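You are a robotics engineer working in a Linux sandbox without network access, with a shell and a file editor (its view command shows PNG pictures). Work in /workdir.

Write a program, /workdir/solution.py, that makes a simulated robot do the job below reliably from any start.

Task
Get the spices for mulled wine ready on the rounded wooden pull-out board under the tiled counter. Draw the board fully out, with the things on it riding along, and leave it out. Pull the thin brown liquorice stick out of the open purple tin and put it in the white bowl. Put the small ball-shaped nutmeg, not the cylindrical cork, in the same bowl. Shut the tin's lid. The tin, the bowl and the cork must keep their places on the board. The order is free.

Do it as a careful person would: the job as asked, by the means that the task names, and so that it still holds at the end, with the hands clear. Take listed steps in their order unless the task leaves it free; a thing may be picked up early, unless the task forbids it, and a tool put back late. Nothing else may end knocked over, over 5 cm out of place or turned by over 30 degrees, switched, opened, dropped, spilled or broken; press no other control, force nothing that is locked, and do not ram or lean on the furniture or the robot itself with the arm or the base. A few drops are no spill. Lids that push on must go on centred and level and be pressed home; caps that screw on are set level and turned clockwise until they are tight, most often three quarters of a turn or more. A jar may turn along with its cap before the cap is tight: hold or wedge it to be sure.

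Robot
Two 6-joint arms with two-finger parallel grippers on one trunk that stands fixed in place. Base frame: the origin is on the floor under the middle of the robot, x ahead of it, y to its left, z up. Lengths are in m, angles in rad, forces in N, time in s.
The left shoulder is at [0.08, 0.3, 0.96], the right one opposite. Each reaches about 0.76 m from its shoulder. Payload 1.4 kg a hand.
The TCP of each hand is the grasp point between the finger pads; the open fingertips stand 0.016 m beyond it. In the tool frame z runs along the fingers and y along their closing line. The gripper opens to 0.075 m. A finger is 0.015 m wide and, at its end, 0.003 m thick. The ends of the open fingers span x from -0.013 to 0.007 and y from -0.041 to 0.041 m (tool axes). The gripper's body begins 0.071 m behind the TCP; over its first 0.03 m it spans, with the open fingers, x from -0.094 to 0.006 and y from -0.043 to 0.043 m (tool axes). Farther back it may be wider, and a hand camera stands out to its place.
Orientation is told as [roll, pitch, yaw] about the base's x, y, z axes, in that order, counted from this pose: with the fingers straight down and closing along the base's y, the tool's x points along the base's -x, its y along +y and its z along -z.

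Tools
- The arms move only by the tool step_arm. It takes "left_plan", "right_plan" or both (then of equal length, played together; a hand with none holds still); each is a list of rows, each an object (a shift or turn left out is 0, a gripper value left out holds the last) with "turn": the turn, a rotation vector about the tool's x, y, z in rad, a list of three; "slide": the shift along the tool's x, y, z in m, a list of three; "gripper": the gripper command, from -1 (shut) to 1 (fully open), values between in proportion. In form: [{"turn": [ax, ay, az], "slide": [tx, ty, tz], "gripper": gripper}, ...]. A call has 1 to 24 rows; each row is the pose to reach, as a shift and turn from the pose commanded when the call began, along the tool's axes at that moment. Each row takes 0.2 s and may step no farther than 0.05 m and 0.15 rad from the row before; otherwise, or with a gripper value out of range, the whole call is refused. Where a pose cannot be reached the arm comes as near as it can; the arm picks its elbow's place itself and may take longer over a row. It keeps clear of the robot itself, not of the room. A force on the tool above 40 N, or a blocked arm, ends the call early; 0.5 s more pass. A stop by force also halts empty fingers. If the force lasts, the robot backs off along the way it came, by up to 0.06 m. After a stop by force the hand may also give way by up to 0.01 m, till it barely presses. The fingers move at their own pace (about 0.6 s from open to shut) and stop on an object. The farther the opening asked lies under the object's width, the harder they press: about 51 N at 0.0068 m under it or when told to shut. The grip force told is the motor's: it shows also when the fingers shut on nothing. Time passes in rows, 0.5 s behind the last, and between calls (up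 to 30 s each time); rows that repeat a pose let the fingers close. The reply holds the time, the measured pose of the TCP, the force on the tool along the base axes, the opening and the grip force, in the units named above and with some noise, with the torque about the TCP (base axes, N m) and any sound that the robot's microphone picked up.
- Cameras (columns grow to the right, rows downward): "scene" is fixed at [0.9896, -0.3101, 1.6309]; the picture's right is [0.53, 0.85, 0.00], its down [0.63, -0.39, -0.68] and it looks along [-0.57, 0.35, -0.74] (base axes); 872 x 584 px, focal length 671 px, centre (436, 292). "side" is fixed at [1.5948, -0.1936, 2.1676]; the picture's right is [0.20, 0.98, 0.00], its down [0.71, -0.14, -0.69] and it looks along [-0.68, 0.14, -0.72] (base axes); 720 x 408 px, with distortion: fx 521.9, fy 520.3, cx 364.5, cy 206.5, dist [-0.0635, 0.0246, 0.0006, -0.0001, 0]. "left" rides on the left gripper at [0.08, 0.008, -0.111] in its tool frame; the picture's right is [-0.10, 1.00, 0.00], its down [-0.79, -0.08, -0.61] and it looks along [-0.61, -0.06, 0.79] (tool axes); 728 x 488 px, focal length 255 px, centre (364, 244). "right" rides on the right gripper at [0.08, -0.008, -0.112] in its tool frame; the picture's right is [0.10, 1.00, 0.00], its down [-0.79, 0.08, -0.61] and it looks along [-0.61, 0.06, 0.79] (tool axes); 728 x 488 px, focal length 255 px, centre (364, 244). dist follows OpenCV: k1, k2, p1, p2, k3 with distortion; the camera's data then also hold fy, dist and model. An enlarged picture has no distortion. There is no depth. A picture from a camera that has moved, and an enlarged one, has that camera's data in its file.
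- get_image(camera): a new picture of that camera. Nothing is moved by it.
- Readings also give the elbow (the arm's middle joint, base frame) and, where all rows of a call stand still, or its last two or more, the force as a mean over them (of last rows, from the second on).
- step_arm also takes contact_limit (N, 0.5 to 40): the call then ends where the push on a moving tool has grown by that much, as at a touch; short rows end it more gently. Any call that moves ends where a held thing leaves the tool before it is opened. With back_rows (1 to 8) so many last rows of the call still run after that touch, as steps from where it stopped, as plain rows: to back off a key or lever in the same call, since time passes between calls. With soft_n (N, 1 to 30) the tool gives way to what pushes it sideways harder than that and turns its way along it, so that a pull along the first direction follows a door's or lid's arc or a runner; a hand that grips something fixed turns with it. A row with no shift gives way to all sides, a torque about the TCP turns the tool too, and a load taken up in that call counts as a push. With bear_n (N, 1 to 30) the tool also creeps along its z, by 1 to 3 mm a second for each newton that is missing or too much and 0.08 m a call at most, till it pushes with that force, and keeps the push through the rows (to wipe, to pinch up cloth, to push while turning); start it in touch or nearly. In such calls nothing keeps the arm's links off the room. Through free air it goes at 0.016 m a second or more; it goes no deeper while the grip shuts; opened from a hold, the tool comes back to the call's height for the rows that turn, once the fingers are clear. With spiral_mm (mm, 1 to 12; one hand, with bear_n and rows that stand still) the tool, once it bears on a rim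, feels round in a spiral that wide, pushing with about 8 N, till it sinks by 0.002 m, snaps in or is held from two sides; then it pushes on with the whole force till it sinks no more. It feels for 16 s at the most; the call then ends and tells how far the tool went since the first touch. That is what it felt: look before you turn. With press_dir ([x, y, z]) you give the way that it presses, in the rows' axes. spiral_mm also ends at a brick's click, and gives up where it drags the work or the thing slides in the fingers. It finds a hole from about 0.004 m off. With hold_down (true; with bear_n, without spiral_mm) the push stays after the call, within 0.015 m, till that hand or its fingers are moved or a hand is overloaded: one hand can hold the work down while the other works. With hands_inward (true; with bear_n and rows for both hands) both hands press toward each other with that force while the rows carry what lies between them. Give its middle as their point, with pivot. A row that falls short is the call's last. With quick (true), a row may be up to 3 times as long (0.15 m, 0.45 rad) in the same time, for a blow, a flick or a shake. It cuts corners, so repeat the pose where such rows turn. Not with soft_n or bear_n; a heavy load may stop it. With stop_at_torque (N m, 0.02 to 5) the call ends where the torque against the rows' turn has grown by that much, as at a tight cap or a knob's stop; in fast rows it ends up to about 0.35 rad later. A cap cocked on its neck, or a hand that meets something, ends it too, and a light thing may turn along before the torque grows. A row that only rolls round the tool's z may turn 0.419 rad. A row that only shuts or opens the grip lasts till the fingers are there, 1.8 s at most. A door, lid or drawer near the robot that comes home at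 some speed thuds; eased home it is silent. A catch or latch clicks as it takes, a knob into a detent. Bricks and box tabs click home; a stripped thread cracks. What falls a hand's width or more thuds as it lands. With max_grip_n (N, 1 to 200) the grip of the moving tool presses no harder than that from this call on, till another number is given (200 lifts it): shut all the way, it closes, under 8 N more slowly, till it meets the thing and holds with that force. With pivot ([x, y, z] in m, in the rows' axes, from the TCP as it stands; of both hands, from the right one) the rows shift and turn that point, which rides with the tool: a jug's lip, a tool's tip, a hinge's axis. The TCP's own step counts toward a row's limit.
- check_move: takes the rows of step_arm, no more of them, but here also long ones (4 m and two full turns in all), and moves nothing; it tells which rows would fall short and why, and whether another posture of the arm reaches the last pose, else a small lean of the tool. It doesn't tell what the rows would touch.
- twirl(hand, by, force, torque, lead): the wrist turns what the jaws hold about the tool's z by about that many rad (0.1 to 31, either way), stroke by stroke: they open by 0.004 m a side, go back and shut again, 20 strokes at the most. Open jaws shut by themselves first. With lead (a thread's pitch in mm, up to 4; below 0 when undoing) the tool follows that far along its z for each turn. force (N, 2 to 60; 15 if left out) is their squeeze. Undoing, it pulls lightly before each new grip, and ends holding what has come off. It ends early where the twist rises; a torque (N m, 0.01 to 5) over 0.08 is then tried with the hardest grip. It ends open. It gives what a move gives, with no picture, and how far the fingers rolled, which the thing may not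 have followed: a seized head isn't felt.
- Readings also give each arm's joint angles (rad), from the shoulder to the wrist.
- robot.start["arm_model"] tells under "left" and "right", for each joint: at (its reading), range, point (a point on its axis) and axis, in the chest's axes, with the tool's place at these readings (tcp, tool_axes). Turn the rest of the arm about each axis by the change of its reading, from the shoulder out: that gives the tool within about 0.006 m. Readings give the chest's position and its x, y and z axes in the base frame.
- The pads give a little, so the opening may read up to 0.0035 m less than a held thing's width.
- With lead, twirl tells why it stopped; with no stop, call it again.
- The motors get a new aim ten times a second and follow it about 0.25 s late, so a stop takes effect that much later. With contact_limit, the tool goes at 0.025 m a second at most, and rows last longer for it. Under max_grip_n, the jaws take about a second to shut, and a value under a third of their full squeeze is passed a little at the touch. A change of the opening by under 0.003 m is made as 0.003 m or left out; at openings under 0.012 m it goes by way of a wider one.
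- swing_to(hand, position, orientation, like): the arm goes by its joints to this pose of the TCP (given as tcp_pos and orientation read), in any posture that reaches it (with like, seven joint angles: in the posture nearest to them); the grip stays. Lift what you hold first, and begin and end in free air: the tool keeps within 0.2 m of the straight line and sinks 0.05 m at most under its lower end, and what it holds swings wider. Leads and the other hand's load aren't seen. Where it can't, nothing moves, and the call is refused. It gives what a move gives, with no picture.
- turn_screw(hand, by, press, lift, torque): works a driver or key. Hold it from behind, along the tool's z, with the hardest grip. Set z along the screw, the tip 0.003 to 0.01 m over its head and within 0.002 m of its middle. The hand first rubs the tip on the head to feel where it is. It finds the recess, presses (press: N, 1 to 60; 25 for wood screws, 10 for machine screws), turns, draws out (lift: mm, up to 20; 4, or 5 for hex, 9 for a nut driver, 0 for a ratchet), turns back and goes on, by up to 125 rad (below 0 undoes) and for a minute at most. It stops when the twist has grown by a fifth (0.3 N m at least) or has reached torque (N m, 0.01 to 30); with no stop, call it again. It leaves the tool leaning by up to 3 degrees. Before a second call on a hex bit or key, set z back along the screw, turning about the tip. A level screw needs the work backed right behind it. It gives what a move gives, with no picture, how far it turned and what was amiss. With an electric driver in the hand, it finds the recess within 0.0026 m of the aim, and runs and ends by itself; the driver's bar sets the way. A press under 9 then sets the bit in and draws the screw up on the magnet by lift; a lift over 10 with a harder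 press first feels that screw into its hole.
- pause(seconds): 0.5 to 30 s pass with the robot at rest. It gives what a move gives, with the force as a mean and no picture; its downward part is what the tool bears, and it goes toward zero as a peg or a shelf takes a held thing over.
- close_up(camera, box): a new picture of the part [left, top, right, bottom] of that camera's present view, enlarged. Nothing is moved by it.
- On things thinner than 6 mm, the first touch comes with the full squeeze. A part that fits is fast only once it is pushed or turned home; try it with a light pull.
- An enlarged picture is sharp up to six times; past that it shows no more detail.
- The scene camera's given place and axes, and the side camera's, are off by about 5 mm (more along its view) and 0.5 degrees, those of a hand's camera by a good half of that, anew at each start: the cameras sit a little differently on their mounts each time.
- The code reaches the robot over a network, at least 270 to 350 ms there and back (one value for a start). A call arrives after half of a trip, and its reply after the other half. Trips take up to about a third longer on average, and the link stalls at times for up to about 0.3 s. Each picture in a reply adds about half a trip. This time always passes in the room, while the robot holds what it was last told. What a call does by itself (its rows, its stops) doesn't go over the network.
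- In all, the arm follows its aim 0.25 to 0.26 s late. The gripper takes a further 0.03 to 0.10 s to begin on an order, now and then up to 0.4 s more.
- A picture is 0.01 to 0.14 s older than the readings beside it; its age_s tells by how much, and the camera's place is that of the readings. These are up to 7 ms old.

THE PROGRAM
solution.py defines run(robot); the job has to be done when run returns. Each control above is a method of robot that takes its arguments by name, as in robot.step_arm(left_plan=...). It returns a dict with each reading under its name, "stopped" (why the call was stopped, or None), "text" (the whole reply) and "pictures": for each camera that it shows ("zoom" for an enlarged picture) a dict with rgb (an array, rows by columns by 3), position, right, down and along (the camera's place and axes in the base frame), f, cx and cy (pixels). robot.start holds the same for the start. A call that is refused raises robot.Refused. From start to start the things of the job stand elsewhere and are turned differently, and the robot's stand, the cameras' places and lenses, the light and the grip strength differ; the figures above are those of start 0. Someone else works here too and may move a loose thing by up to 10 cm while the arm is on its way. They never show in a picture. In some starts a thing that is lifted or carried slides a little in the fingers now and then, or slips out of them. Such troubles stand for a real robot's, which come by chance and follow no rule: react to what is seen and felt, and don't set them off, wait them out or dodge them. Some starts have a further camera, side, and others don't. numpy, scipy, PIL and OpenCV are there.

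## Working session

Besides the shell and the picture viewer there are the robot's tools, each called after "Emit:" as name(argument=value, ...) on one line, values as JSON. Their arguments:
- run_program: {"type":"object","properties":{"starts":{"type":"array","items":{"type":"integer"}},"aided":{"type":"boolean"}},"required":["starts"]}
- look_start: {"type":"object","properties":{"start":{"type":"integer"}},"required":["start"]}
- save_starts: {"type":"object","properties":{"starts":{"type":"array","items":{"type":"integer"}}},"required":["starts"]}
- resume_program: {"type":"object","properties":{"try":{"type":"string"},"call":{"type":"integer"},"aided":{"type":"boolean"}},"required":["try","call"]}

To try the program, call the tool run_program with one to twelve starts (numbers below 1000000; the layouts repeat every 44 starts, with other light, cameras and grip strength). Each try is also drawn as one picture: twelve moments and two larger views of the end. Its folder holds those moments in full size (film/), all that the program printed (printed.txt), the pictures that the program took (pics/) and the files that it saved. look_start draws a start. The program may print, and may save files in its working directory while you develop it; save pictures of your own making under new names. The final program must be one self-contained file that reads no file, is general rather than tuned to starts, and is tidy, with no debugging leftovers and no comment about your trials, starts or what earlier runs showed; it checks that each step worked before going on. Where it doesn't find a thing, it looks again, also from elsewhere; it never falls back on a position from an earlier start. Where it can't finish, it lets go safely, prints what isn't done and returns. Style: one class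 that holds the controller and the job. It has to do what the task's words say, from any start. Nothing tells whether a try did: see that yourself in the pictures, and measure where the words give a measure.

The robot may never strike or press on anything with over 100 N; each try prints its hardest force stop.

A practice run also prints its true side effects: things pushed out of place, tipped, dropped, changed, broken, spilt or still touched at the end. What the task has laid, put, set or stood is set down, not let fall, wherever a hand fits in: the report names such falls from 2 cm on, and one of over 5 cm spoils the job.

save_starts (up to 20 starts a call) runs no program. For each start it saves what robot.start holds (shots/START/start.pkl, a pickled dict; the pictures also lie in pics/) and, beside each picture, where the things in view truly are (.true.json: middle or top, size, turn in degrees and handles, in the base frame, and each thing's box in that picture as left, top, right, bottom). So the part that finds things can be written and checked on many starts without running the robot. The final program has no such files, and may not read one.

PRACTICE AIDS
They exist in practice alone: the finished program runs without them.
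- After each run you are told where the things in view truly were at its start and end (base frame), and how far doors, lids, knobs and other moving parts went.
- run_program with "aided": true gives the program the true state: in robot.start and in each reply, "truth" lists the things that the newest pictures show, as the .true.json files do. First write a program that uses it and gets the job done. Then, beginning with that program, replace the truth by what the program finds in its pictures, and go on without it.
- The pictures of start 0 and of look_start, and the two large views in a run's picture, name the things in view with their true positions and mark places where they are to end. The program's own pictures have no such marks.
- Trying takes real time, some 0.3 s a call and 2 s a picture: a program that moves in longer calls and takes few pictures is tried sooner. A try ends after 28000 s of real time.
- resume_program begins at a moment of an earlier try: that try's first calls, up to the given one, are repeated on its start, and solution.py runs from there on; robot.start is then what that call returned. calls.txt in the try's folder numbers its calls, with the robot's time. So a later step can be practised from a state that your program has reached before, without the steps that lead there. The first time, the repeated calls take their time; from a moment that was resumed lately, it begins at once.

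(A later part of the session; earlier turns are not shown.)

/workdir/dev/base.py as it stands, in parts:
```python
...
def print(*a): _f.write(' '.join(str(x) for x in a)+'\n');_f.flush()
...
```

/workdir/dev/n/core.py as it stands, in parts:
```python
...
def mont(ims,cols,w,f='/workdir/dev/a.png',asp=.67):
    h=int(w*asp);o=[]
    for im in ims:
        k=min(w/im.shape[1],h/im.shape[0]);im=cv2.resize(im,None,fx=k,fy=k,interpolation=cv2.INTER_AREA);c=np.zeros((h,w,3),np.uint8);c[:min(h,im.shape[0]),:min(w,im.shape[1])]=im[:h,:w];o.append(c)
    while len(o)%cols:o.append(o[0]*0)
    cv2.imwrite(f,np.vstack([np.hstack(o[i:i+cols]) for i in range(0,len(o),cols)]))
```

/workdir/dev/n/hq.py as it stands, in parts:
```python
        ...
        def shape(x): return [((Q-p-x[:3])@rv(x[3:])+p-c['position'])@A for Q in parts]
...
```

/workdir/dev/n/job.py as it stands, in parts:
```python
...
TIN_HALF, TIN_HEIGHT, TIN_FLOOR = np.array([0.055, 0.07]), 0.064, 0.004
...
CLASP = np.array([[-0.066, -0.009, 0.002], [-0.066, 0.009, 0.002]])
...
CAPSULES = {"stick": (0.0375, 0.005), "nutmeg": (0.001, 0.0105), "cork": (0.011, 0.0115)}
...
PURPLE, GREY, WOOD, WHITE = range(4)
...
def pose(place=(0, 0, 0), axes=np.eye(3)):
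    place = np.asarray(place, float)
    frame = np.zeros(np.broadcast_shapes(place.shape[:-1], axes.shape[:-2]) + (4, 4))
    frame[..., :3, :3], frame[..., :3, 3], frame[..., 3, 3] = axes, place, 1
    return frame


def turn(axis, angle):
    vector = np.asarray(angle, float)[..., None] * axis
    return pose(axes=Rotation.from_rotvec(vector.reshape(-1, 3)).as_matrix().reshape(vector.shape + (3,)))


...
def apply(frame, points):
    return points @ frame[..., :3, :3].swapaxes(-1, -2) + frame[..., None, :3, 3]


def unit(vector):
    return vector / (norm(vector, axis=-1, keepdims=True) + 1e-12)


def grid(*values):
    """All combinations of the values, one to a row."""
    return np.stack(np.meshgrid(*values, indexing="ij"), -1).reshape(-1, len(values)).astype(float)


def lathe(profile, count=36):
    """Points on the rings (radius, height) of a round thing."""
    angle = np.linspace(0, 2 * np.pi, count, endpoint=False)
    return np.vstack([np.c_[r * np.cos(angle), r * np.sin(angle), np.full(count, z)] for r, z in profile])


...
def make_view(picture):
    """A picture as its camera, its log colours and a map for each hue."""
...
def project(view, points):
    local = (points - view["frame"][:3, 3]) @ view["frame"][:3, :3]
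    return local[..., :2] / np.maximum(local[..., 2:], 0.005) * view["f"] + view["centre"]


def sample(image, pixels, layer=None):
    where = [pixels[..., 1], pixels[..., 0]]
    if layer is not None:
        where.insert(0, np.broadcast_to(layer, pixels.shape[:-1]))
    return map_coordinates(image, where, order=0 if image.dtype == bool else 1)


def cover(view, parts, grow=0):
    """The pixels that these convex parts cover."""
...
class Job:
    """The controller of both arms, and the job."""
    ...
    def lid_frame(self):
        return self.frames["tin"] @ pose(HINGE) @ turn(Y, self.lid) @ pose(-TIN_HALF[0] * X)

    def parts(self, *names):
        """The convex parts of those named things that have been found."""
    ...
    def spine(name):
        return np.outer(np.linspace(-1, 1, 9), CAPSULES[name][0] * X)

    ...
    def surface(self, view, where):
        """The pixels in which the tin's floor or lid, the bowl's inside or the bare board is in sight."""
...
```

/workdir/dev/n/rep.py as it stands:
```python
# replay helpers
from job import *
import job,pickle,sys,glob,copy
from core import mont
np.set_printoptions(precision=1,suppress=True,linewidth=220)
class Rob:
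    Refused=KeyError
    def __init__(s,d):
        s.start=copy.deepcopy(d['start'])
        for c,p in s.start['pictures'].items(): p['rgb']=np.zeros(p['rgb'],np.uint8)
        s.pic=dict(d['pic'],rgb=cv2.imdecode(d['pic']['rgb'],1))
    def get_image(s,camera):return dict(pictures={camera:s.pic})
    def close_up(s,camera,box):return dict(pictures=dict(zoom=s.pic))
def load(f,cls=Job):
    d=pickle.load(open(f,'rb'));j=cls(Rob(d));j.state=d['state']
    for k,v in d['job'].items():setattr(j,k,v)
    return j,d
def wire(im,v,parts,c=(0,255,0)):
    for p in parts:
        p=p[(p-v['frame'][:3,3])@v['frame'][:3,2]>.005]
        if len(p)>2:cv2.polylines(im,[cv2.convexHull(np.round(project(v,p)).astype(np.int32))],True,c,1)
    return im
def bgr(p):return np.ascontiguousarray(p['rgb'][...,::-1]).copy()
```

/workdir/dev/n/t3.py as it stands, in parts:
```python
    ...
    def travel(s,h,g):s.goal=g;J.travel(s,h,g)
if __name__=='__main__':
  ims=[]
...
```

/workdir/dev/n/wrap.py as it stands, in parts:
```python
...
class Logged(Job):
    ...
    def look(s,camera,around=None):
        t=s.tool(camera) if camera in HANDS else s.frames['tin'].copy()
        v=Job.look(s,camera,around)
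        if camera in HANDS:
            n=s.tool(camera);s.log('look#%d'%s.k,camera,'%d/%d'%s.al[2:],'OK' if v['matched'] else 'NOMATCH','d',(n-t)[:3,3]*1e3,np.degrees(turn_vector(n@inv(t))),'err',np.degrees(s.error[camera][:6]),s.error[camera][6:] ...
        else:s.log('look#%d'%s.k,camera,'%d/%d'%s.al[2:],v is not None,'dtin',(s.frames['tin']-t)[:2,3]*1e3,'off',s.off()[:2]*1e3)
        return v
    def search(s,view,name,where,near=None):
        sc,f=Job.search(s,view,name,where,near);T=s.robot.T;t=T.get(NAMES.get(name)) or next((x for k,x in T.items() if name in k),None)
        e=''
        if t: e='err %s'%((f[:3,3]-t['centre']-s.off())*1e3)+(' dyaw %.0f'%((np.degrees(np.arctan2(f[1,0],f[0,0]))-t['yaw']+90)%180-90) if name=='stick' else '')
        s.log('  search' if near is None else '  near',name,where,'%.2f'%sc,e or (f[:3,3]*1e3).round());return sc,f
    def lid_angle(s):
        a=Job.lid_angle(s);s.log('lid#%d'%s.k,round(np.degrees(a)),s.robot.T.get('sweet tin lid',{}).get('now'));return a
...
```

View /workdir/dev/a.png

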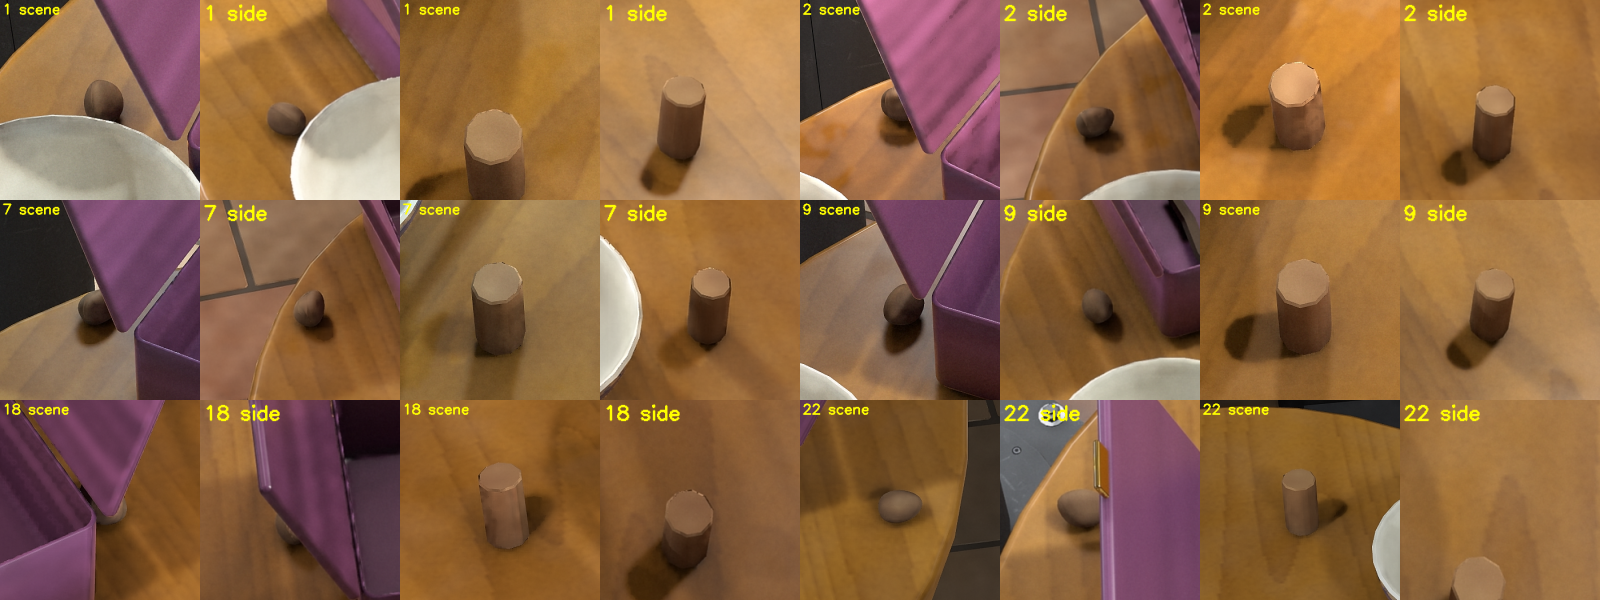

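```bash
cd /workdir/dev/n; cat > s2.py <<'E'
from rep import *
ims=[]
for a in sys.argv[2:]:
    r,k=a.split(':');j,d=load('/workdir/runs/%s/v%03d.pkl'%(r,int(k)))
    im=bgr(j.robot.pic)
    v=j.look(d['camera'],d['around'])
    if v is not None:
        wire(im,v,j.parts('tin','bowl'))
        for n,f in j.things.items():
            for p in project(v,apply(f,j.spine(n))):cv2.circle(im,tuple(int(x) for x in p),1,(0,0,255),-1)
    cv2.putText(im,a+' '+d['camera'],(4,24),0,.7,(0,255,255),2);ims.append(im)
c=int(sys.argv[1]);mont(ims,c,min(728,1500//c))
E
python3 s2.py 2 013_start18:19 013_start18:18 013_start22:17 013_start1:18; head -c 1500 ../../runs/013_start22/calls.txt
```

```text
1 2.0 s step_arm
2 4.2 s step_arm
3 4.5 s close_up
4 6.2 s close_up
5 6.8 s close_up
6 11.1 s step_arm
7 12.1 s step_arm
8 12.4 s get_image
9 14.4 s step_arm
10 15.4 s step_arm
11 15.8 s get_image
12 17.1 s step_arm
13 22.9 s step_arm
14 24.0 s step_arm
15 25.0 s step_arm
16 27.1 s step_arm
17 28.5 s step_arm
18 29.8 s step_arm
19 31.0 s step_arm
20 32.2 s step_arm
21 33.5 s step_arm
22 34.7 s step_arm
23 36.0 s step_arm
24 37.2 s step_arm
25 38.5 s step_arm
26 39.7 s step_arm
27 40.9 s step_arm
28 42.2 s step_arm
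29 43.4 s step_arm
30 44.7 s step_arm
31 45.9 s step_arm
32 47.1 s step_arm
33 48.4 s step_arm
34 49.6 s step_arm
35 50.9 s step_arm
36 52.1 s step_arm
37 53.4 s step_arm
38 55.2 s step_arm
39 57.3 s step_arm
40 57.6 s close_up
41 62.4 s step_arm
42 62.8 s close_up
43 63.4 s close_up
44 64.0 s close_up
45 64.7 s close_up
46 65.2 s close_up
47 65.8 s close_up
48 66.3 s close_up
49 67.1 s close_up
50 67.8 s close_up
51 72.1 s step_arm
52 73.1 s step_arm
53 73.5 s get_image
54 75.2 s step_arm
55 78.2 s step_arm
56 79.3 s step_arm
57 79.6 s get_image
58 81.0 s step_arm
59 82.2 s step_arm
60 84.0 s step_arm
61 85.1 s step_arm
62 86.8 s step_arm
63 88.9 s step_arm
64 90.5 s step_arm
65 92.4 s step_arm
66 97.9 s step_arm
67 98.3 s close_up
68 99.0 s close_up
69 99.7 s close_up
70 103.9 s step_arm
71 105.0 s step_arm
72 105.3 s get_image
73 107.7 s step_arm
74 111.8 s step_arm
75 112.9 s step_arm
76 113.2 s get_image
77 114.6 s step_arm
78 115.6 s step_arm
79 116.7 s step_a
```

View /workdir/dev/a.png

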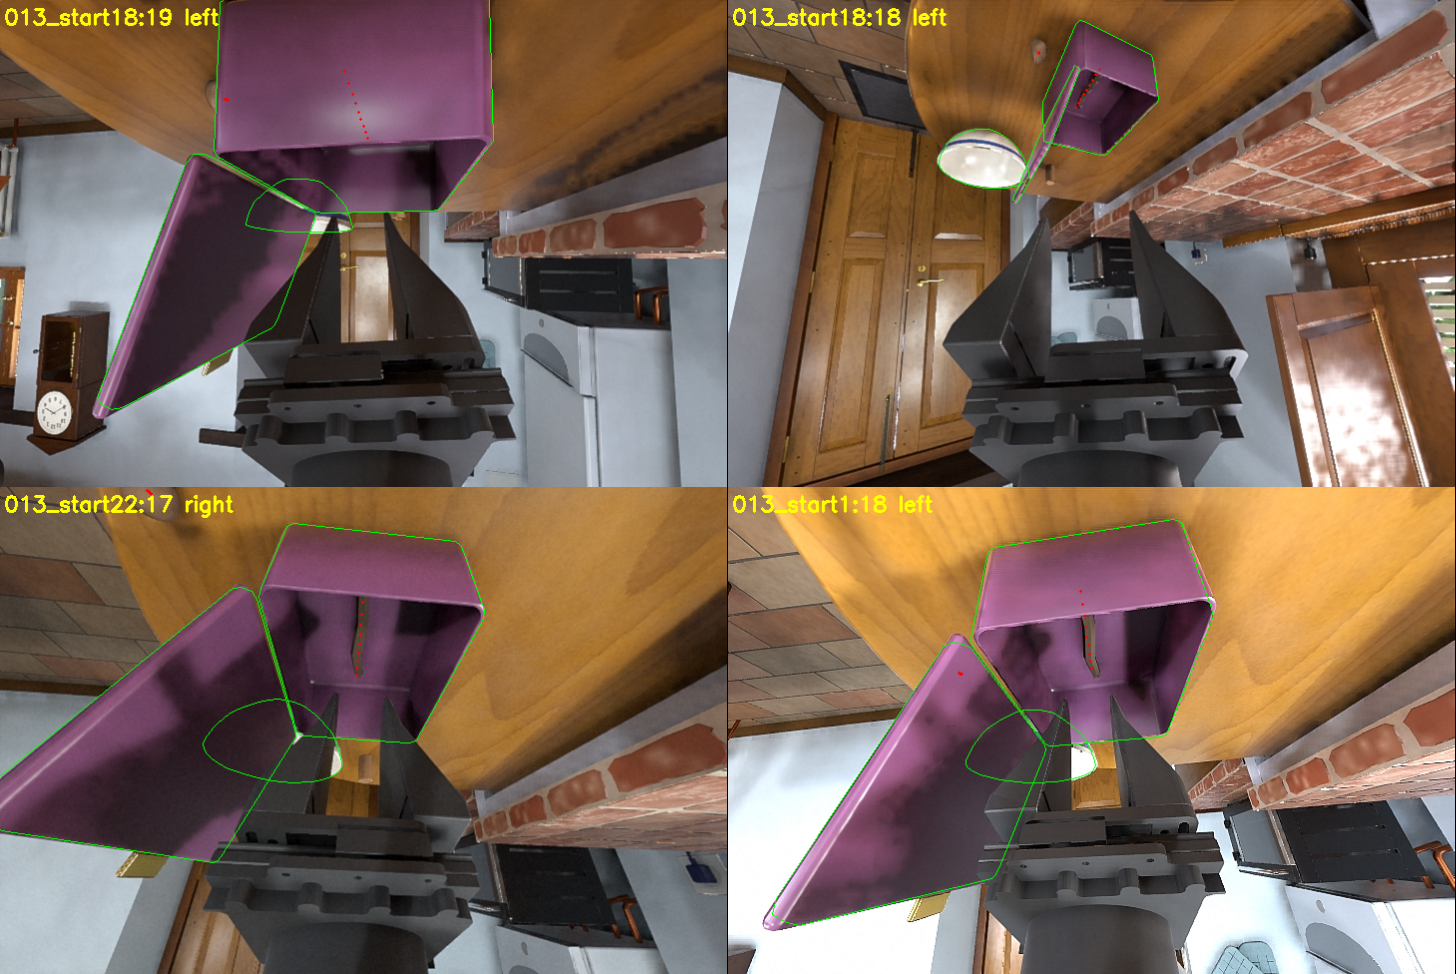

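```bash
cd /workdir/dev/n; cat > s3.py <<'E'
from rep import *
for k in range(22,34):
    j,d=load('/workdir/runs/013_start18/v%03d.pkl'%k)
    T=d['T'];print(k,d['camera'],round(d['state']['time_s']),T['sweet tin lid'].get('now'),'sweet tin lid' in d['fresh'],np.array(T['sweet tin']['centre'])*1e3,np.array(T['nutmeg']['centre'])*1e3)
print(T['sweet tin lid']);print(T['nutmeg']);print(T['liquorice root']);print(T['cork'])
E
python3 s3.py; python3 s2.py 2 013_start18:28 013_start18:29; ls ../../runs/013_start18/film
```

```text
22 right 139 110.0 True [609. -97. 832.] [ 536. -144.  809.]
23 scene 158 2.7 True [609. -97. 832.] [ 536. -144.  809.]
24 scene 158 2.7 True [609. -97. 832.] [ 536. -144.  809.]
25 side 158 2.7 True [609. -97. 832.] [ 536. -144.  809.]
26 scene 158 2.7 True [609. -97. 832.] [ 536. -144.  809.]
27 right 165 2.7 True [609. -97. 832.] [ 536. -144.  809.]
28 right 171 2.7 True [609. -97. 832.] [ 536. -144.  809.]
29 right 174 2.7 True [609. -97. 832.] [ 536. -144.  809.]
30 right 202 -0.0 True [609. -97. 832.] [ 664. -321.  813.]
31 right 202 -0.0 True [609. -97. 832.] [ 664. -321.  813.]
32 right 212 -0.0 True [609. -97. 832.] [ 664. -321.  813.]
33 right 242 -0.0 True [609. -97. 832.] [ 664. -318.  813.]
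{'name': 'sweet tin lid', 'centre': [0.61, -0.097, 0.868], 'handles': [[0.652, -0.054, 0.868]], 'moves': 'turns', 'axis': [0.71, -0.71, 0.0], 'pivot': [0.57, -0.137, 0.866], 'now': -0.0, 'shut_open': [0.0, 110.0]}
{'name': 'nutmeg', 'centre': [0.664, -0.318, 0.813], 'size': [0.026, 0.02, 0.019], 'yaw': -67.0, 'tilt': 14, 'foot_top_z': [0.801, 0.826]}
{'name': 'liquorice root', 'centre': [0.67, -0.337, 0.819], 'size': [0.085, 0.01, 0.01], 'yaw': -1.0, 'tilt': 39, 'foot_top_z': [0.804, 0.833]}
{'name': 'cork', 'centre': [0.8, -0.26, 0.821], 'size': [0.023, 0.023, 0.042], 'yaw': -45.0, 'tilt': 0, 'foot_top_z': [0.8, 0.842]}
00_0s.png
01_17s.png
02_34s.png
03_50s.png
04_69s.png
05_88s.png
06_107s.png
07_126s.png
08_150s.png
09_177s.png
10_211s.png
11_248s.png
```

View /workdir/dev/a.png

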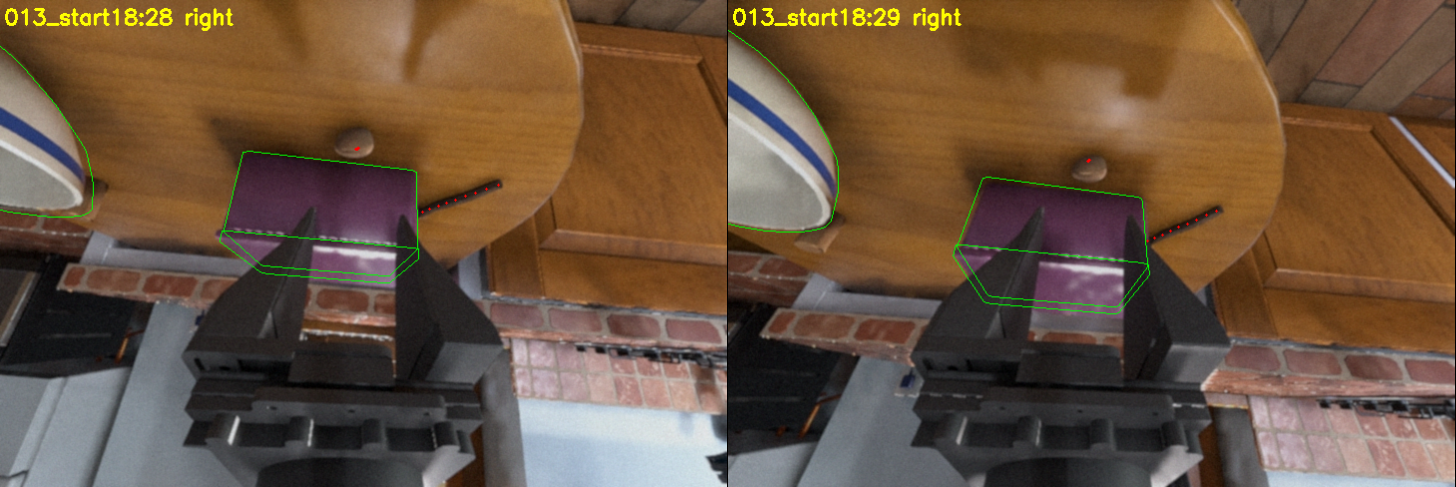

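```bash
cd /workdir/dev/n; cat > ev.py <<'E'
# scores of true and false detections on all saved views
from rep import *
import os
TN={'stick':'liquorice root','nutmeg':'nutmeg','cork':'cork'}
def where_of(j,p):
    return 'bowl' if norm((p-j.frames['bowl'][:3,3])[:2])<.055 else 'tin' if (np.abs(apply(inv(j.frames['tin']),p[None])[0,:2])<TIN_HALF).all() else 'board'
def views(pats):
    for pat in pats:
      for f in sorted(glob.glob('/workdir/runs/'+pat+'/v*.pkl')):
        j,d=load(f)
        if len(j.frames)<4 or {'ride','lid_angle','survey'}&set(d['caller']):continue
        if d['around'] is not None and len(d['around'])==1:continue
        v=j.look(d['camera'],d['around'])
        if v is None:continue
        off=np.r_[j.frames['tin'][:2,3]-d['T']['sweet tin']['centre'][:2],0]
        yield f[14:-4].replace('_start','_').replace('/v',':'),j,d,v,off
def tframe(n,t,off):
    f=pose(np.array(t['centre'])+off)
    return f@turn(Z,np.radians(t['yaw'])) if n=='stick' else f@turn(Y,np.pi/2*(n=='cork'))
if __name__=='__main__':
  R=[]
  for tag,j,d,v,off in views(sys.argv[1:]):
    j.things={};clear=v['clear'].copy();im=bgr(j.robot.pic)
    def rec(kind,n,w,sc,f,err=None,vis=None):
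        p=project(v,f[None,:3,3])[0];r=int(np.clip(.06*v['f']/norm(f[:3,3]-v['frame'][:3,3]),20,200))
        c=im.copy()
        for q in project(v,apply(f,j.spine(n)))[::4]:cv2.circle(c,tuple(int(x) for x in np.clip(q,-999,9999)),1,(0,255,0),-1)
        c=cv2.resize(cv2.getRectSubPix(c,(2*r,2*r),tuple(float(x) for x in np.clip(p,0,900))),(150,150),interpolation=cv2.INTER_AREA)
        R.append(dict(tag=tag,cam=d['camera'],kind=kind,n=n,w=w,sc=sc,err=err,vis=vis,im=c))
    tf={n:tframe(n,d['T'][TN[n]],off) for n in TN if TN[n] in d['T']}
    for n in TN:
        if n in tf and TN[n] in d['fresh']:
            w=where_of(j,tf[n][:3,3]);v['clear']=clear
            pts=apply(tf[n],j.spine(n));pts=(pts[:,None]+lathe([(CAPSULES[n][1],0)],8)).reshape(-1,3)
            vis=sample(j.surface(v,w),project(v,pts)).mean()
            if vis>0:
                sc,f=j.search(v,n,w,tf[n]);rec('true',n,w,sc,f,(inv(tf[n])@f)[:3,3]*1e3,vis)
                if w=='board':
                    for o in TN:
                        if o!=n:
                            sc,f=j.search(v,o,w,tf[n]);rec('on '+n,o,w,sc,f,None,vis)
    ball=lathe([(.6,-.8),(1,0),(.6,.8)],8)
    v['clear']=clear&~cover(v,[(apply(f,j.spine(n))[:,None]+ball*(CAPSULES[n][1]+.009)).reshape(-1,3) for n,f in tf.items()])
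    for n in TN:
        for w in (['board'] if n=='cork' else ['board','tin','bowl']):
            sc,f=j.search(v,n,w);rec('false',n,w,sc,f,min(norm((f-g)[:3,3]) for g in tf.values())*1e3)
  pickle.dump(R,open('ev.pkl','wb'))
E
cat > ev2.py <<'E'
from rep import *
R=pickle.load(open('ev.pkl','rb'))
np.set_printoptions(precision=2)
if len(sys.argv)==1:
  for key in sorted({(r['kind'],r['n'],r['w']) for r in R}):
    for cams in (('scene',),('side',),('left','right')):
        s=np.array([r['sc'] for r in R if (r['kind'],r['n'],r['w'])==key and r['cam'] in cams and (r['vis'] is None or r['vis']>.9)])
        if len(s):print('%-28s %-6s n=%3d'%(' '.join(key),cams[0],len(s)),np.percentile(s,[0,5,25,50,75,95,100]))
else:
    S=[r for r in R if eval(sys.argv[1],{},dict(r,np=np))];S.sort(key=lambda r:r['sc']*(1 if r['kind']=='true' else -1));ims=[];seen=set()
    for r in S:
        k=(r['tag'].split(':')[0],r['cam'],r['n'],r['w'],round(r['sc']*15))
        if k in seen:continue
        seen.add(k);im=r['im'].copy()
        cv2.putText(im,r['tag'][1:]+' '+r['cam'][:3],(1,11),0,.42,(0,255,255),1);cv2.putText(im,'%s %s %.2f'%(r['n'][:3],r['w'][:3],r['sc']),(1,146),0,.45,(0,255,255),1);ims.append(im)
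    mont(ims[:40],10,150,asp=1)
E
time python3 ev.py '013_*'; python3 ev2.py; python3 ev2.py "kind=='false' and sc>.2"
```

```text
false cork board             scene  n= 38 [0.08 0.1  0.12 0.13 0.19 0.59 0.6 ]
false cork board             side   n= 19 [0.1  0.12 0.13 0.17 0.2  0.23 0.24]
false cork board             left   n= 86 [0.04 0.07 0.1  0.15 0.21 0.28 0.32]
false nutmeg board           scene  n= 38 [0.11 0.14 0.21 0.26 0.31 0.48 0.6 ]
false nutmeg board           side   n= 19 [0.14 0.14 0.2  0.23 0.25 0.27 0.31]
false nutmeg board           left   n= 86 [0.07 0.11 0.16 0.21 0.25 0.33 0.44]
false nutmeg bowl            scene  n= 38 [-0.33 -0.32 -0.26 -0.26  0.    0.    0.06]
false nutmeg bowl            side   n= 19 [-0.36 -0.35 -0.29 -0.2  -0.19  0.    0.01]
false nutmeg bowl            left   n= 86 [-0.22 -0.14  0.    0.    0.    0.05  0.16]
false nutmeg tin             scene  n= 38 [-0.07 -0.06  0.    0.05  0.11  0.23  0.25]
false nutmeg tin             side   n= 19 [-0.09 -0.01  0.03  0.11  0.18  0.24  0.25]
false nutmeg tin             left   n= 86 [0.   0.   0.   0.02 0.13 0.33 0.38]
false stick board            scene  n= 38 [0.21 0.21 0.24 0.27 0.29 0.32 0.44]
false stick board            side   n= 19 [0.12 0.15 0.19 0.21 0.22 0.26 0.29]
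false stick board            left   n= 86 [0.   0.09 0.19 0.23 0.3  0.36 0.5 ]
false stick bowl             scene  n= 38 [-0.31 -0.3  -0.1  -0.07  0.    0.03  0.03]
false stick bowl             side   n= 19 [-0.26 -0.26 -0.15 -0.12 -0.06  0.    0.  ]
false stick bowl             left   n= 86 [-0.18 -0.03  0.    0.    0.    0.04  0.16]
false stick tin              scene  n= 38 [-0.    0.    0.01  0.07  0.17  0.21  0.22]
false stick tin              side   n= 19 [0.   0.   0.01 0.06 0.13 0.15 0.2 ]
false stick tin              left   n= 86 [-0.03  0.    0.    0.04  0.17  0.3   0.49]
on cork nutmeg board         left   n= 26 [0.05 0.11 0.24 0.3  0.35 0.42 0.42]
on cork stick board          left   n= 26 [0.03 0.09 0.17 0.23 0.29 0.33 0.33]
on nutmeg cork board         scene  n= 13 [0.27 0.27 0.31 0.31 0.33 0.53 0.53]
on nutmeg cork board         side   n= 11 [0.22 0.25 0.27 0.34 0.4  0.42 0.42]
on nutmeg cork board         left   n= 22 [0.18 0.27 0.29 0.33 0.36 0.4  0.44]
on nutmeg stick board        scene  n= 13 [0.14 0.14 0.15 0.15 0.19 0.27 0.27]
on nutmeg stick board        side   n= 11 [0.1  0.11 0.16 0.18 0.19 0.21 0.22]
on nutmeg stick board        left   n= 22 [0.08 0.09 0.14 0.17 0.22 0.32 0.57]
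on stick cork board          scene  n=  6 [0.01 0.01 0.06 0.2  0.21 0.22 0.22]
on stick cork board          side   n=  2 [0.13 0.14 0.14 0.15 0.16 0.17 0.17]
on stick cork board          left   n= 17 [0.06 0.13 0.18 0.2  0.22 0.23 0.24]
on stick nutmeg board        scene  n=  6 [0.32 0.32 0.33 0.35 0.36 0.36 0.36]
on stick nutmeg board        side   n=  2 [0.3  0.31 0.34 0.37 0.41 0.44 0.45]
on stick nutmeg board        left   n= 17 [0.24 0.27 0.31 0.32 0.35 0.37 0.38]
true cork board              left   n= 26 [0.1  0.16 0.34 0.47 0.5  0.55 0.57]
true nutmeg board            scene  n= 13 [0.52 0.55 0.6  0.6  0.6  0.6  0.6 ]
true nutmeg board            side   n= 11 [0.45 0.45 0.51 0.56 0.59 0.6  0.6 ]
true nutmeg board            left   n= 22 [0.4  0.45 0.59 0.6  0.6  0.6  0.6 ]
true nutmeg bowl             left   n= 16 [0.38 0.41 0.55 0.58 0.59 0.6  0.6 ]
true stick board             scene  n=  6 [0.6 0.6 0.6 0.6 0.6 0.6 0.6]
true stick board             side   n=  2 [0.6 0.6 0.6 0.6 0.6 0.6 0.6]
true stick board             left   n= 17 [0.56 0.58 0.6  0.6  0.6  0.6  0.6 ]
true stick bowl              scene  n=  4 [0.58 0.58 0.58 0.59 0.6  0.6  0.6 ]
true stick bowl              side   n=  2 [0.5  0.5  0.51 0.53 0.54 0.56 0.56]
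true stick bowl              left   n=  9 [0.37 0.39 0.5  0.54 0.56 0.56 0.56]
true stick tin               side   n=  3 [0.6 0.6 0.6 0.6 0.6 0.6 0.6]
true stick tin               left   n=  9 [0.56 0.56 0.56 0.56 0.56 0.6  0.6 ]
real	1m58.523s
user	2m8.362s
sys	0m2.926s
```

View /workdir/dev/a.png

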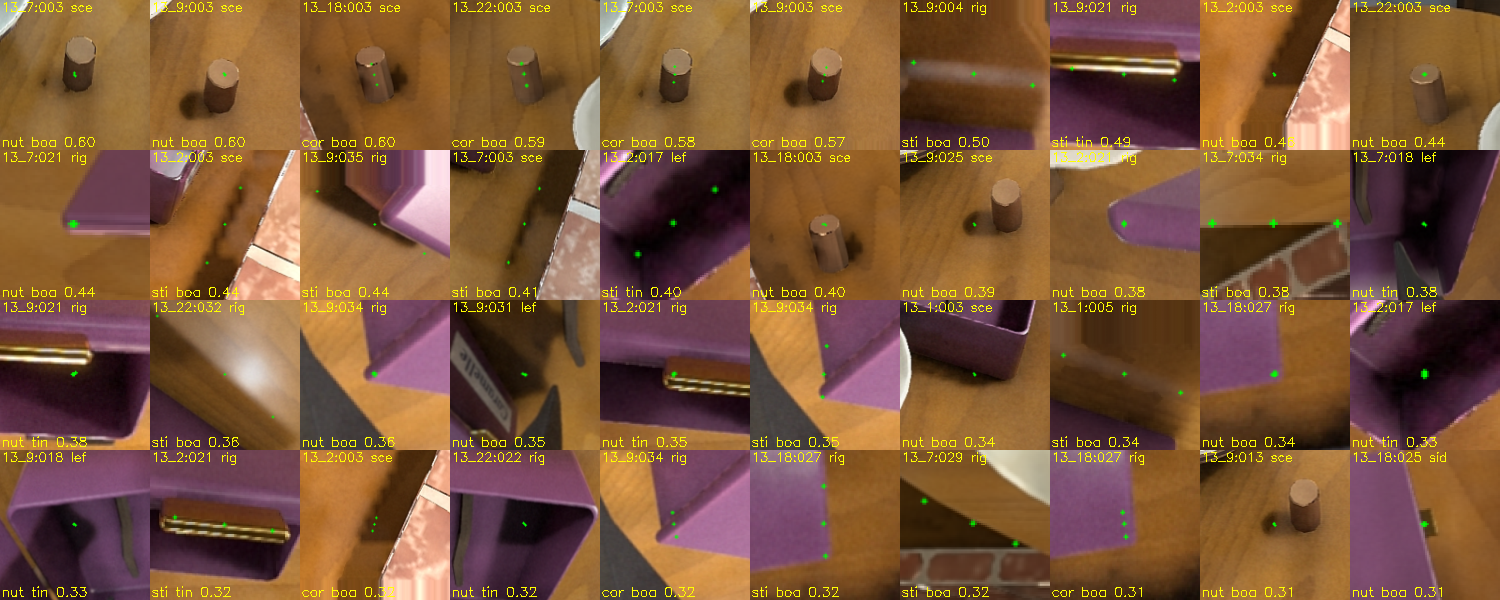

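```bash
cd /workdir/dev/n; cat > prep.py <<'E'
# caches calibrated views with truth frames
from ev import *
import os
os.makedirs('cache',exist_ok=True)
for run in sorted(sum([glob.glob('/workdir/runs/'+p) for p in sys.argv[1:]],[])):
    rel={}
    for f in sorted(glob.glob(run+'/v*.pkl')):
        d=pickle.load(open(f,'rb'));T=d['T']
        if 'sweet tin' in d['fresh']:
            for n in TN:
                if TN[n] in d['fresh'] and n not in rel: rel[n]=(T[TN[n]],np.array(T['sweet tin']['centre']))
    lastpose=None
    for tag,j,d,v,off in views([os.path.basename(run)]):
        tf={}
        for n in TN:
            if TN[n] in d['fresh'] and n!='cork': tf[n]=tframe(n,d['T'][TN[n]],off)
            elif n in rel and (n=='cork' or j.whereabouts[n]==('tin' if n=='stick' else 'board')):
                tf[n]=tframe(n,rel[n][0],off+np.array(d['T']['sweet tin']['centre'])-rel[n][1])
            elif TN[n] in d['T']: tf[n]=tframe(n,d['T'][TN[n]],off)
        pickle.dump(dict(tag=tag,cam=d['camera'],pic=d['pic'],frame=v['frame'],clear=np.packbits(v['clear']),tf=tf,frames=j.frames,lid=j.lid,fresh=d['fresh'],matched=v.get('matched',True),caller=d['caller']),open('cache/'+tag.replace(':','-')+'.pkl','wb'))
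E
cat > ev3.py <<'E'
from ev import *
from multiprocessing import Pool
import importlib
def cached(f,cls):
    c=pickle.load(open(f,'rb'));pic=dict(c['pic'],rgb=cv2.imdecode(c['pic']['rgb'],1));v=make_view(pic);v['frame']=c['frame']
    v['clear']=np.unpackbits(c['clear'])[:v['clear'].size].reshape(v['clear'].shape)>0
    j=cls.__new__(cls);j.frames=c['frames'];j.lid=c['lid'];j.things={};j.random=np.random.default_rng(0);return j,v,c,bgr(pic)
def one(f):
    R=[];j,v,c,im=cached(f,CLS);clear=v['clear'].copy();tf=c['tf']
    if not c['matched']:return R
    def rec(kind,n,w,sc,f,err=None,vis=None):
        p=project(v,f[None,:3,3])[0];dist=norm(f[:3,3]-v['frame'][:3,3]);r=int(np.clip(.06*v['f']/dist,20,200))
        m=im.copy()
        for q in project(v,apply(f,j.spine(n)))[::4]:cv2.circle(m,tuple(int(x) for x in np.clip(q,-999,9999)),1,(0,255,0),-1)
        m=cv2.resize(cv2.getRectSubPix(m,(2*r,2*r),tuple(float(x) for x in np.clip(p,0,900))),(150,150),interpolation=cv2.INTER_AREA)
        R.append(dict(tag=c['tag'],cam=c['cam'],kind=kind,n=n,w=w,sc=sc,err=err,vis=vis,im=m,dist=dist))
    for n in tf:
        w=where_of(j,tf[n][:3,3])
        pts=apply(tf[n],j.spine(n));pts=(pts[:,None]+lathe([(CAPSULES[n][1],0)],8)).reshape(-1,3)
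        vis=sample(j.surface(v,w),project(v,pts)).mean()
        if vis>0 and (n=='cork' or TN[n] in c['fresh']) and v['f']/norm(tf[n][:3,3]-v['frame'][:3,3])>600:
            sc,f=j.search(v,n,w,tf[n]);rec('true',n,w,sc,f,(inv(tf[n])@f)[:3,3]*1e3,vis)
            if w=='board':
                for o in TN:
                    if o!=n:
                        sc,f=j.search(v,o,w,tf[n]);rec('on '+n,o,w,sc,f,None,vis)
    ball=lathe([(.6,-.8),(1,0),(.6,.8)],8)
    v['clear']=clear&~cover(v,[(apply(f,j.spine(n))[:,None]+ball*(CAPSULES[n][1]+.012)).reshape(-1,3) for n,f in tf.items()])
    for n in TN:
        for w in (['board'] if n=='cork' else ['board','tin']):
            sc,f=j.search(v,n,w);rec('false',n,w,sc,f,min(norm((f-g)[:3,3]) for g in tf.values())*1e3)
    return R
CLS=getattr(importlib.import_module('var'),sys.argv[1]) if sys.argv[1]!='Job' else Job
if __name__=='__main__':
    fs=sorted(glob.glob('cache/'+(sys.argv[2] if len(sys.argv)>2 else '*')))
    with Pool(2) as p:R=sum(p.map(one,fs),[])
    pickle.dump(R,open('ev.pkl','wb'))
E
sed -i "s/for cams in (('scene',),('side',),('left','right')):/for cams in (('scene','side'),('left','right')):/; s/\[0,5,25,50,75,95,100\]/[0,5,50,95,100]/; s/r\['vis'\]>.9/r['vis']>.8/" ev2.py
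export OMP_NUM_THREADS=1 OPENBLAS_NUM_THREADS=1; time python3 prep.py '013_*'; time python3 ev3.py Job; python3 ev2.py | grep -v "^on stick\|bowl"; python3 ev2.py "(kind=='true' and sc<.5 and vis>.6)"; cp ../a.png ../b.png;  python3 ev2.py "kind=='on nutmeg' and n=='cork' and sc>.35"; python3 -c "
import cv2,numpy as np
cv2.imwrite('/workdir/dev/a.png',np.vstack([cv2.imread('/workdir/dev/b.png'),cv2.imread('/workdir/dev/a.png')]))"
```

```text
false cork board             scene  n= 57 [0.08 0.1  0.14 0.26 0.33]
false cork board             left   n= 86 [0.04 0.07 0.15 0.29 0.32]
false nutmeg board           scene  n= 57 [0.1  0.14 0.23 0.36 0.46]
false nutmeg board           left   n= 86 [0.07 0.1  0.21 0.34 0.44]
false nutmeg tin             scene  n= 57 [-0.09 -0.    0.07  0.24  0.25]
false nutmeg tin             left   n= 86 [0.   0.   0.03 0.33 0.38]
false stick board            scene  n= 57 [0.13 0.17 0.25 0.3  0.44]
false stick board            left   n= 86 [0.01 0.09 0.23 0.36 0.48]
false stick tin              scene  n= 57 [0.   0.   0.07 0.2  0.22]
false stick tin              left   n= 86 [-0.01  0.    0.04  0.3   0.49]
on cork nutmeg board         scene  n= 56 [0.39 0.43 0.54 0.6  0.6 ]
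on cork nutmeg board         left   n= 14 [0.21 0.22 0.35 0.42 0.42]
on cork stick board          scene  n= 56 [0.08 0.12 0.18 0.23 0.3 ]
on cork stick board          left   n= 14 [0.13 0.14 0.26 0.34 0.36]
on nutmeg cork board         scene  n= 29 [0.17 0.22 0.31 0.49 0.54]
on nutmeg cork board         left   n= 22 [0.18 0.27 0.33 0.39 0.44]
on nutmeg stick board        scene  n= 29 [0.09 0.1  0.17 0.27 0.27]
on nutmeg stick board        left   n= 22 [0.1  0.11 0.17 0.33 0.57]
true cork board              scene  n= 56 [0.42 0.45 0.58 0.6  0.6 ]
true cork board              left   n= 14 [0.3  0.3  0.48 0.57 0.57]
true nutmeg board            scene  n= 29 [0.31 0.45 0.59 0.6  0.6 ]
true nutmeg board            left   n= 22 [0.4  0.45 0.6  0.6  0.6 ]
true stick board             scene  n=  8 [0.6 0.6 0.6 0.6 0.6]
true stick board             left   n= 18 [0.56 0.58 0.6  0.6  0.6 ]
true stick tin               scene  n= 20 [0.52 0.52 0.56 0.6  0.6 ]
true stick tin               left   n= 11 [0.52 0.54 0.56 0.6  0.6 ]
real	0m14.554s
user	0m14.168s
sys	0m0.333s

real	0m48.914s
user	1m30.506s
sys	0m4.650s
```

View /workdir/dev/a.png

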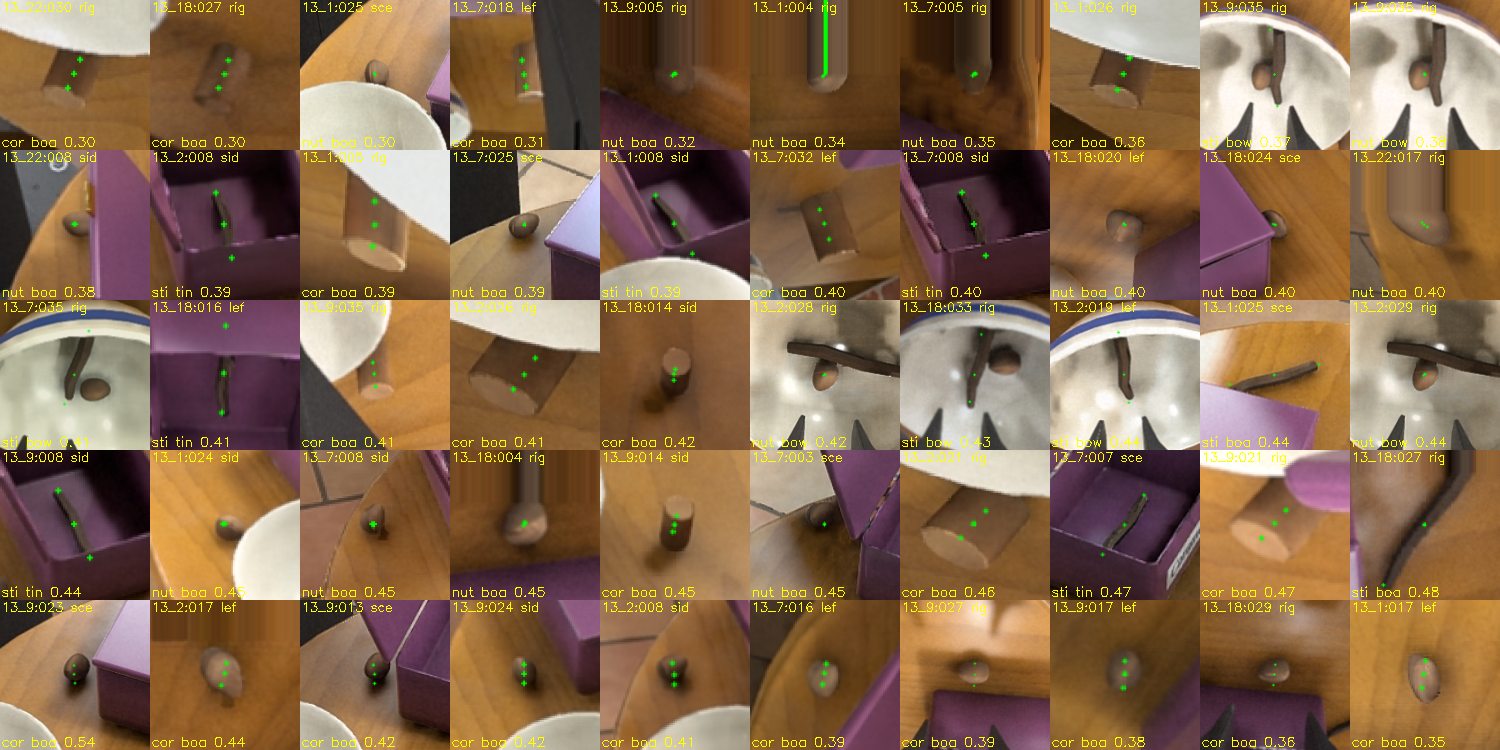

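```bash
cd /workdir/dev/n; cat > var.py <<'E'
from job import *
import job,os
P=dict(n=6,w=.005,g=2,soft=0.,gain=1.,cw=None);P.update(eval('dict(%s)'%os.environ.get('P','')))
class A(Job):
    def surface(self, view, where):
        s=Job.surface(self,view,where)
        if where=='board': s=s&(cv2.dilate(np.uint8(view['hues'][PURPLE]>0.25),np.ones((5,5)))==0)
        return s&~cover(view,[(apply(self.lid_frame(),CLASP)[:,None]+grid(*[(-.006,.006)]*3)).reshape(-1,3)])
    @staticmethod
    def evidence(view, shades, surface, frames, half, radius):
        ends = (np.arange(12 if radius > 0.008 else 4) + 0.5) * np.pi / (6 if radius > 0.008 else 2)
        sides = grid(np.linspace(-1, 1, int(half / 0.0025) + 2)[1:-1], (-np.pi / 2, np.pi / 2))
        along, angle = np.vstack([np.c_[np.sign(np.cos(ends)), ends], sides]).T[:, None, :, None]
        centre, axis = frames[:, None, :3, 3], frames[:, None, :3, 0]
        ray = unit(centre - view["frame"][:3, 3])
        across = unit(np.cross(axis, ray))
        outward = np.cos(angle) * np.cross(ray, across) + np.sin(angle) * across
        inner, outer = (project(view, centre + half * along * axis + (radius + r) * outward) for r in (-P['w'], P['w']))
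        pixels = np.linspace(inner, outer, P['n'])
        profiles = np.array([sample(shade, pixels) for shade in shades]);g=P['g']
        st=profiles[:, g:] - profiles[:, :-g]
        st=st-P['soft']*np.maximum(profiles[:,-1:]-profiles[:,:1],0)
        m=st.shape[1];wt=1-.15*np.linspace(-1,1,m)**2
        if P['cw'] and .005<half<.02: wt=1-P['cw']*np.linspace(-1,1,m)**2
        steps = np.clip(st*P['gain'], 0, 1).max(0) * wt[:, None, None]
        return ((steps.max(0) - 0.4) * sample(surface, pixels[[0, -2]]).all(0)).mean(1)
E
cat > ev4.py <<'E'
from rep import *
R=pickle.load(open('ev.pkl','rb'))
def q(kind,n,w,cams,ps):
    s=np.array([r['sc'] for r in R if (r['kind'],r['n'],r['w'])==(kind,n,w) and r['cam'] in cams and (r['vis'] is None or r['vis']>.8)])
    return '/'.join('%2.0f'%(100*x) for x in np.percentile(s,ps)) if len(s) else '-'
T,F=[0,5,50],[50,95,100]
for cams in (('scene','side'),('left','right')):
    print(cams[0][:3],'nut T',q('true','nutmeg','board',cams,T),'F',q('false','nutmeg','board',cams,F),'oncork',q('on cork','nutmeg','board',cams,F),'| cork T',q('true','cork','board',cams,T),'F',q('false','cork','board',cams,F),'onnut',q('on nutmeg','cork','board',cams,F),
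    '| stick T',q('true','stick','board',cams,T),'F',q('false','stick','board',cams,F),'| tin T',q('true','stick','tin',cams,T),'F',q('false','stick','tin',cams,F),q('false','nutmeg','tin',cams,F))
E
export OMP_NUM_THREADS=1 OPENBLAS_NUM_THREADS=1
for p in "" "soft=.35,gain=1.5" "n=9,g=2,gain=1.3" "n=9,g=2,soft=.25,gain=1.7" "n=9,g=2,soft=.25,gain=1.7,cw=.9" "gain=.7,cw=.7"; do echo "P=$p"; P=$p python3 ev3.py A; python3 ev4.py; done
```

```text
P=
sce nut T 30/44/56 F 24/35/45 oncork 53/58/58 | cork T 40/43/56 F 13/26/31 onnut 30/40/41 | stick T 58/58/58 F 25/29/43 | tin T 51/51/54 F  7/20/22  8/23/24
lef nut T 39/44/58 F 19/28/34 oncork 33/40/41 | cork T 29/29/47 F 11/25/29 onnut 33/39/45 | stick T 54/56/58 F 22/35/48 | tin T 51/52/55 F  3/28/39  1/29/37
P=soft=.35,gain=1.5
sce nut T 30/35/49 F 15/29/38 oncork 49/57/58 | cork T 39/42/54 F 11/20/29 onnut 25/29/30 | stick T 52/54/58 F 21/25/33 | tin T 37/39/52 F  4/20/20  2/20/31
lef nut T 41/44/58 F 15/24/31 oncork 29/40/40 | cork T 26/28/44 F 10/21/24 onnut 30/37/41 | stick T 52/56/58 F 18/32/48 | tin T 48/49/54 F  3/23/29  3/19/32
P=n=9,g=2,gain=1.3
sce nut T 32/42/54 F 23/34/39 oncork 54/59/60 | cork T 43/47/58 F 15/30/33 onnut 31/38/40 | stick T 60/60/60 F 24/31/40 | tin T 48/49/55 F  9/23/27  7/26/32
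lef nut T 40/45/60 F 18/29/38 oncork 35/43/44 | cork T 30/31/47 F 12/25/29 onnut 34/40/44 | stick T 54/58/60 F 21/36/47 | tin T 51/53/56 F  5/29/38  3/27/37
P=n=9,g=2,soft=.25,gain=1.7
sce nut T 28/29/43 F 14/30/40 oncork 49/59/59 | cork T 37/41/55 F 11/21/33 onnut 19/30/35 | stick T 49/50/60 F 21/26/37 | tin T 33/34/53 F  7/22/34  3/24/34
lef nut T 42/44/57 F 14/25/32 oncork 28/41/42 | cork T 17/19/46 F  9/19/22 onnut 32/40/41 | stick T 49/55/60 F 18/31/48 | tin T 42/44/53 F  2/26/30  2/19/25
P=n=9,g=2,soft=.25,gain=1.7,cw=.9
sce nut T 28/29/43 F 14/30/40 oncork 49/59/59 | cork T 31/35/47 F  3/15/22 onnut 12/22/30 | stick T 49/50/60 F 21/26/37 | tin T 33/34/53 F  7/22/34  3/24/34
lef nut T 42/44/57 F 14/25/32 oncork 28/41/42 | cork T  8/ 9/40 F  4/12/20 onnut 19/27/33 | stick T 49/55/60 F 18/31/48 | tin T 42/44/53 F  2/26/30  2/19/25
P=gain=.7,cw=.7
sce nut T 22/27/44 F 16/27/33 oncork 42/51/57 | cork T 19/20/38 F  7/11/16 onnut 14/19/20 | stick T 53/55/58 F 18/27/28 | tin T 31/31/51 F  0/16/20  0/ 9/11
lef nut T 33/43/57 F 12/23/27 oncork 22/33/34 | cork T 10/12/25 F  5/17/21 onnut 19/27/31 | stick T 50/55/58 F 16/29/46 | tin T 48/48/53 F  0/23/29  0/15/20
```

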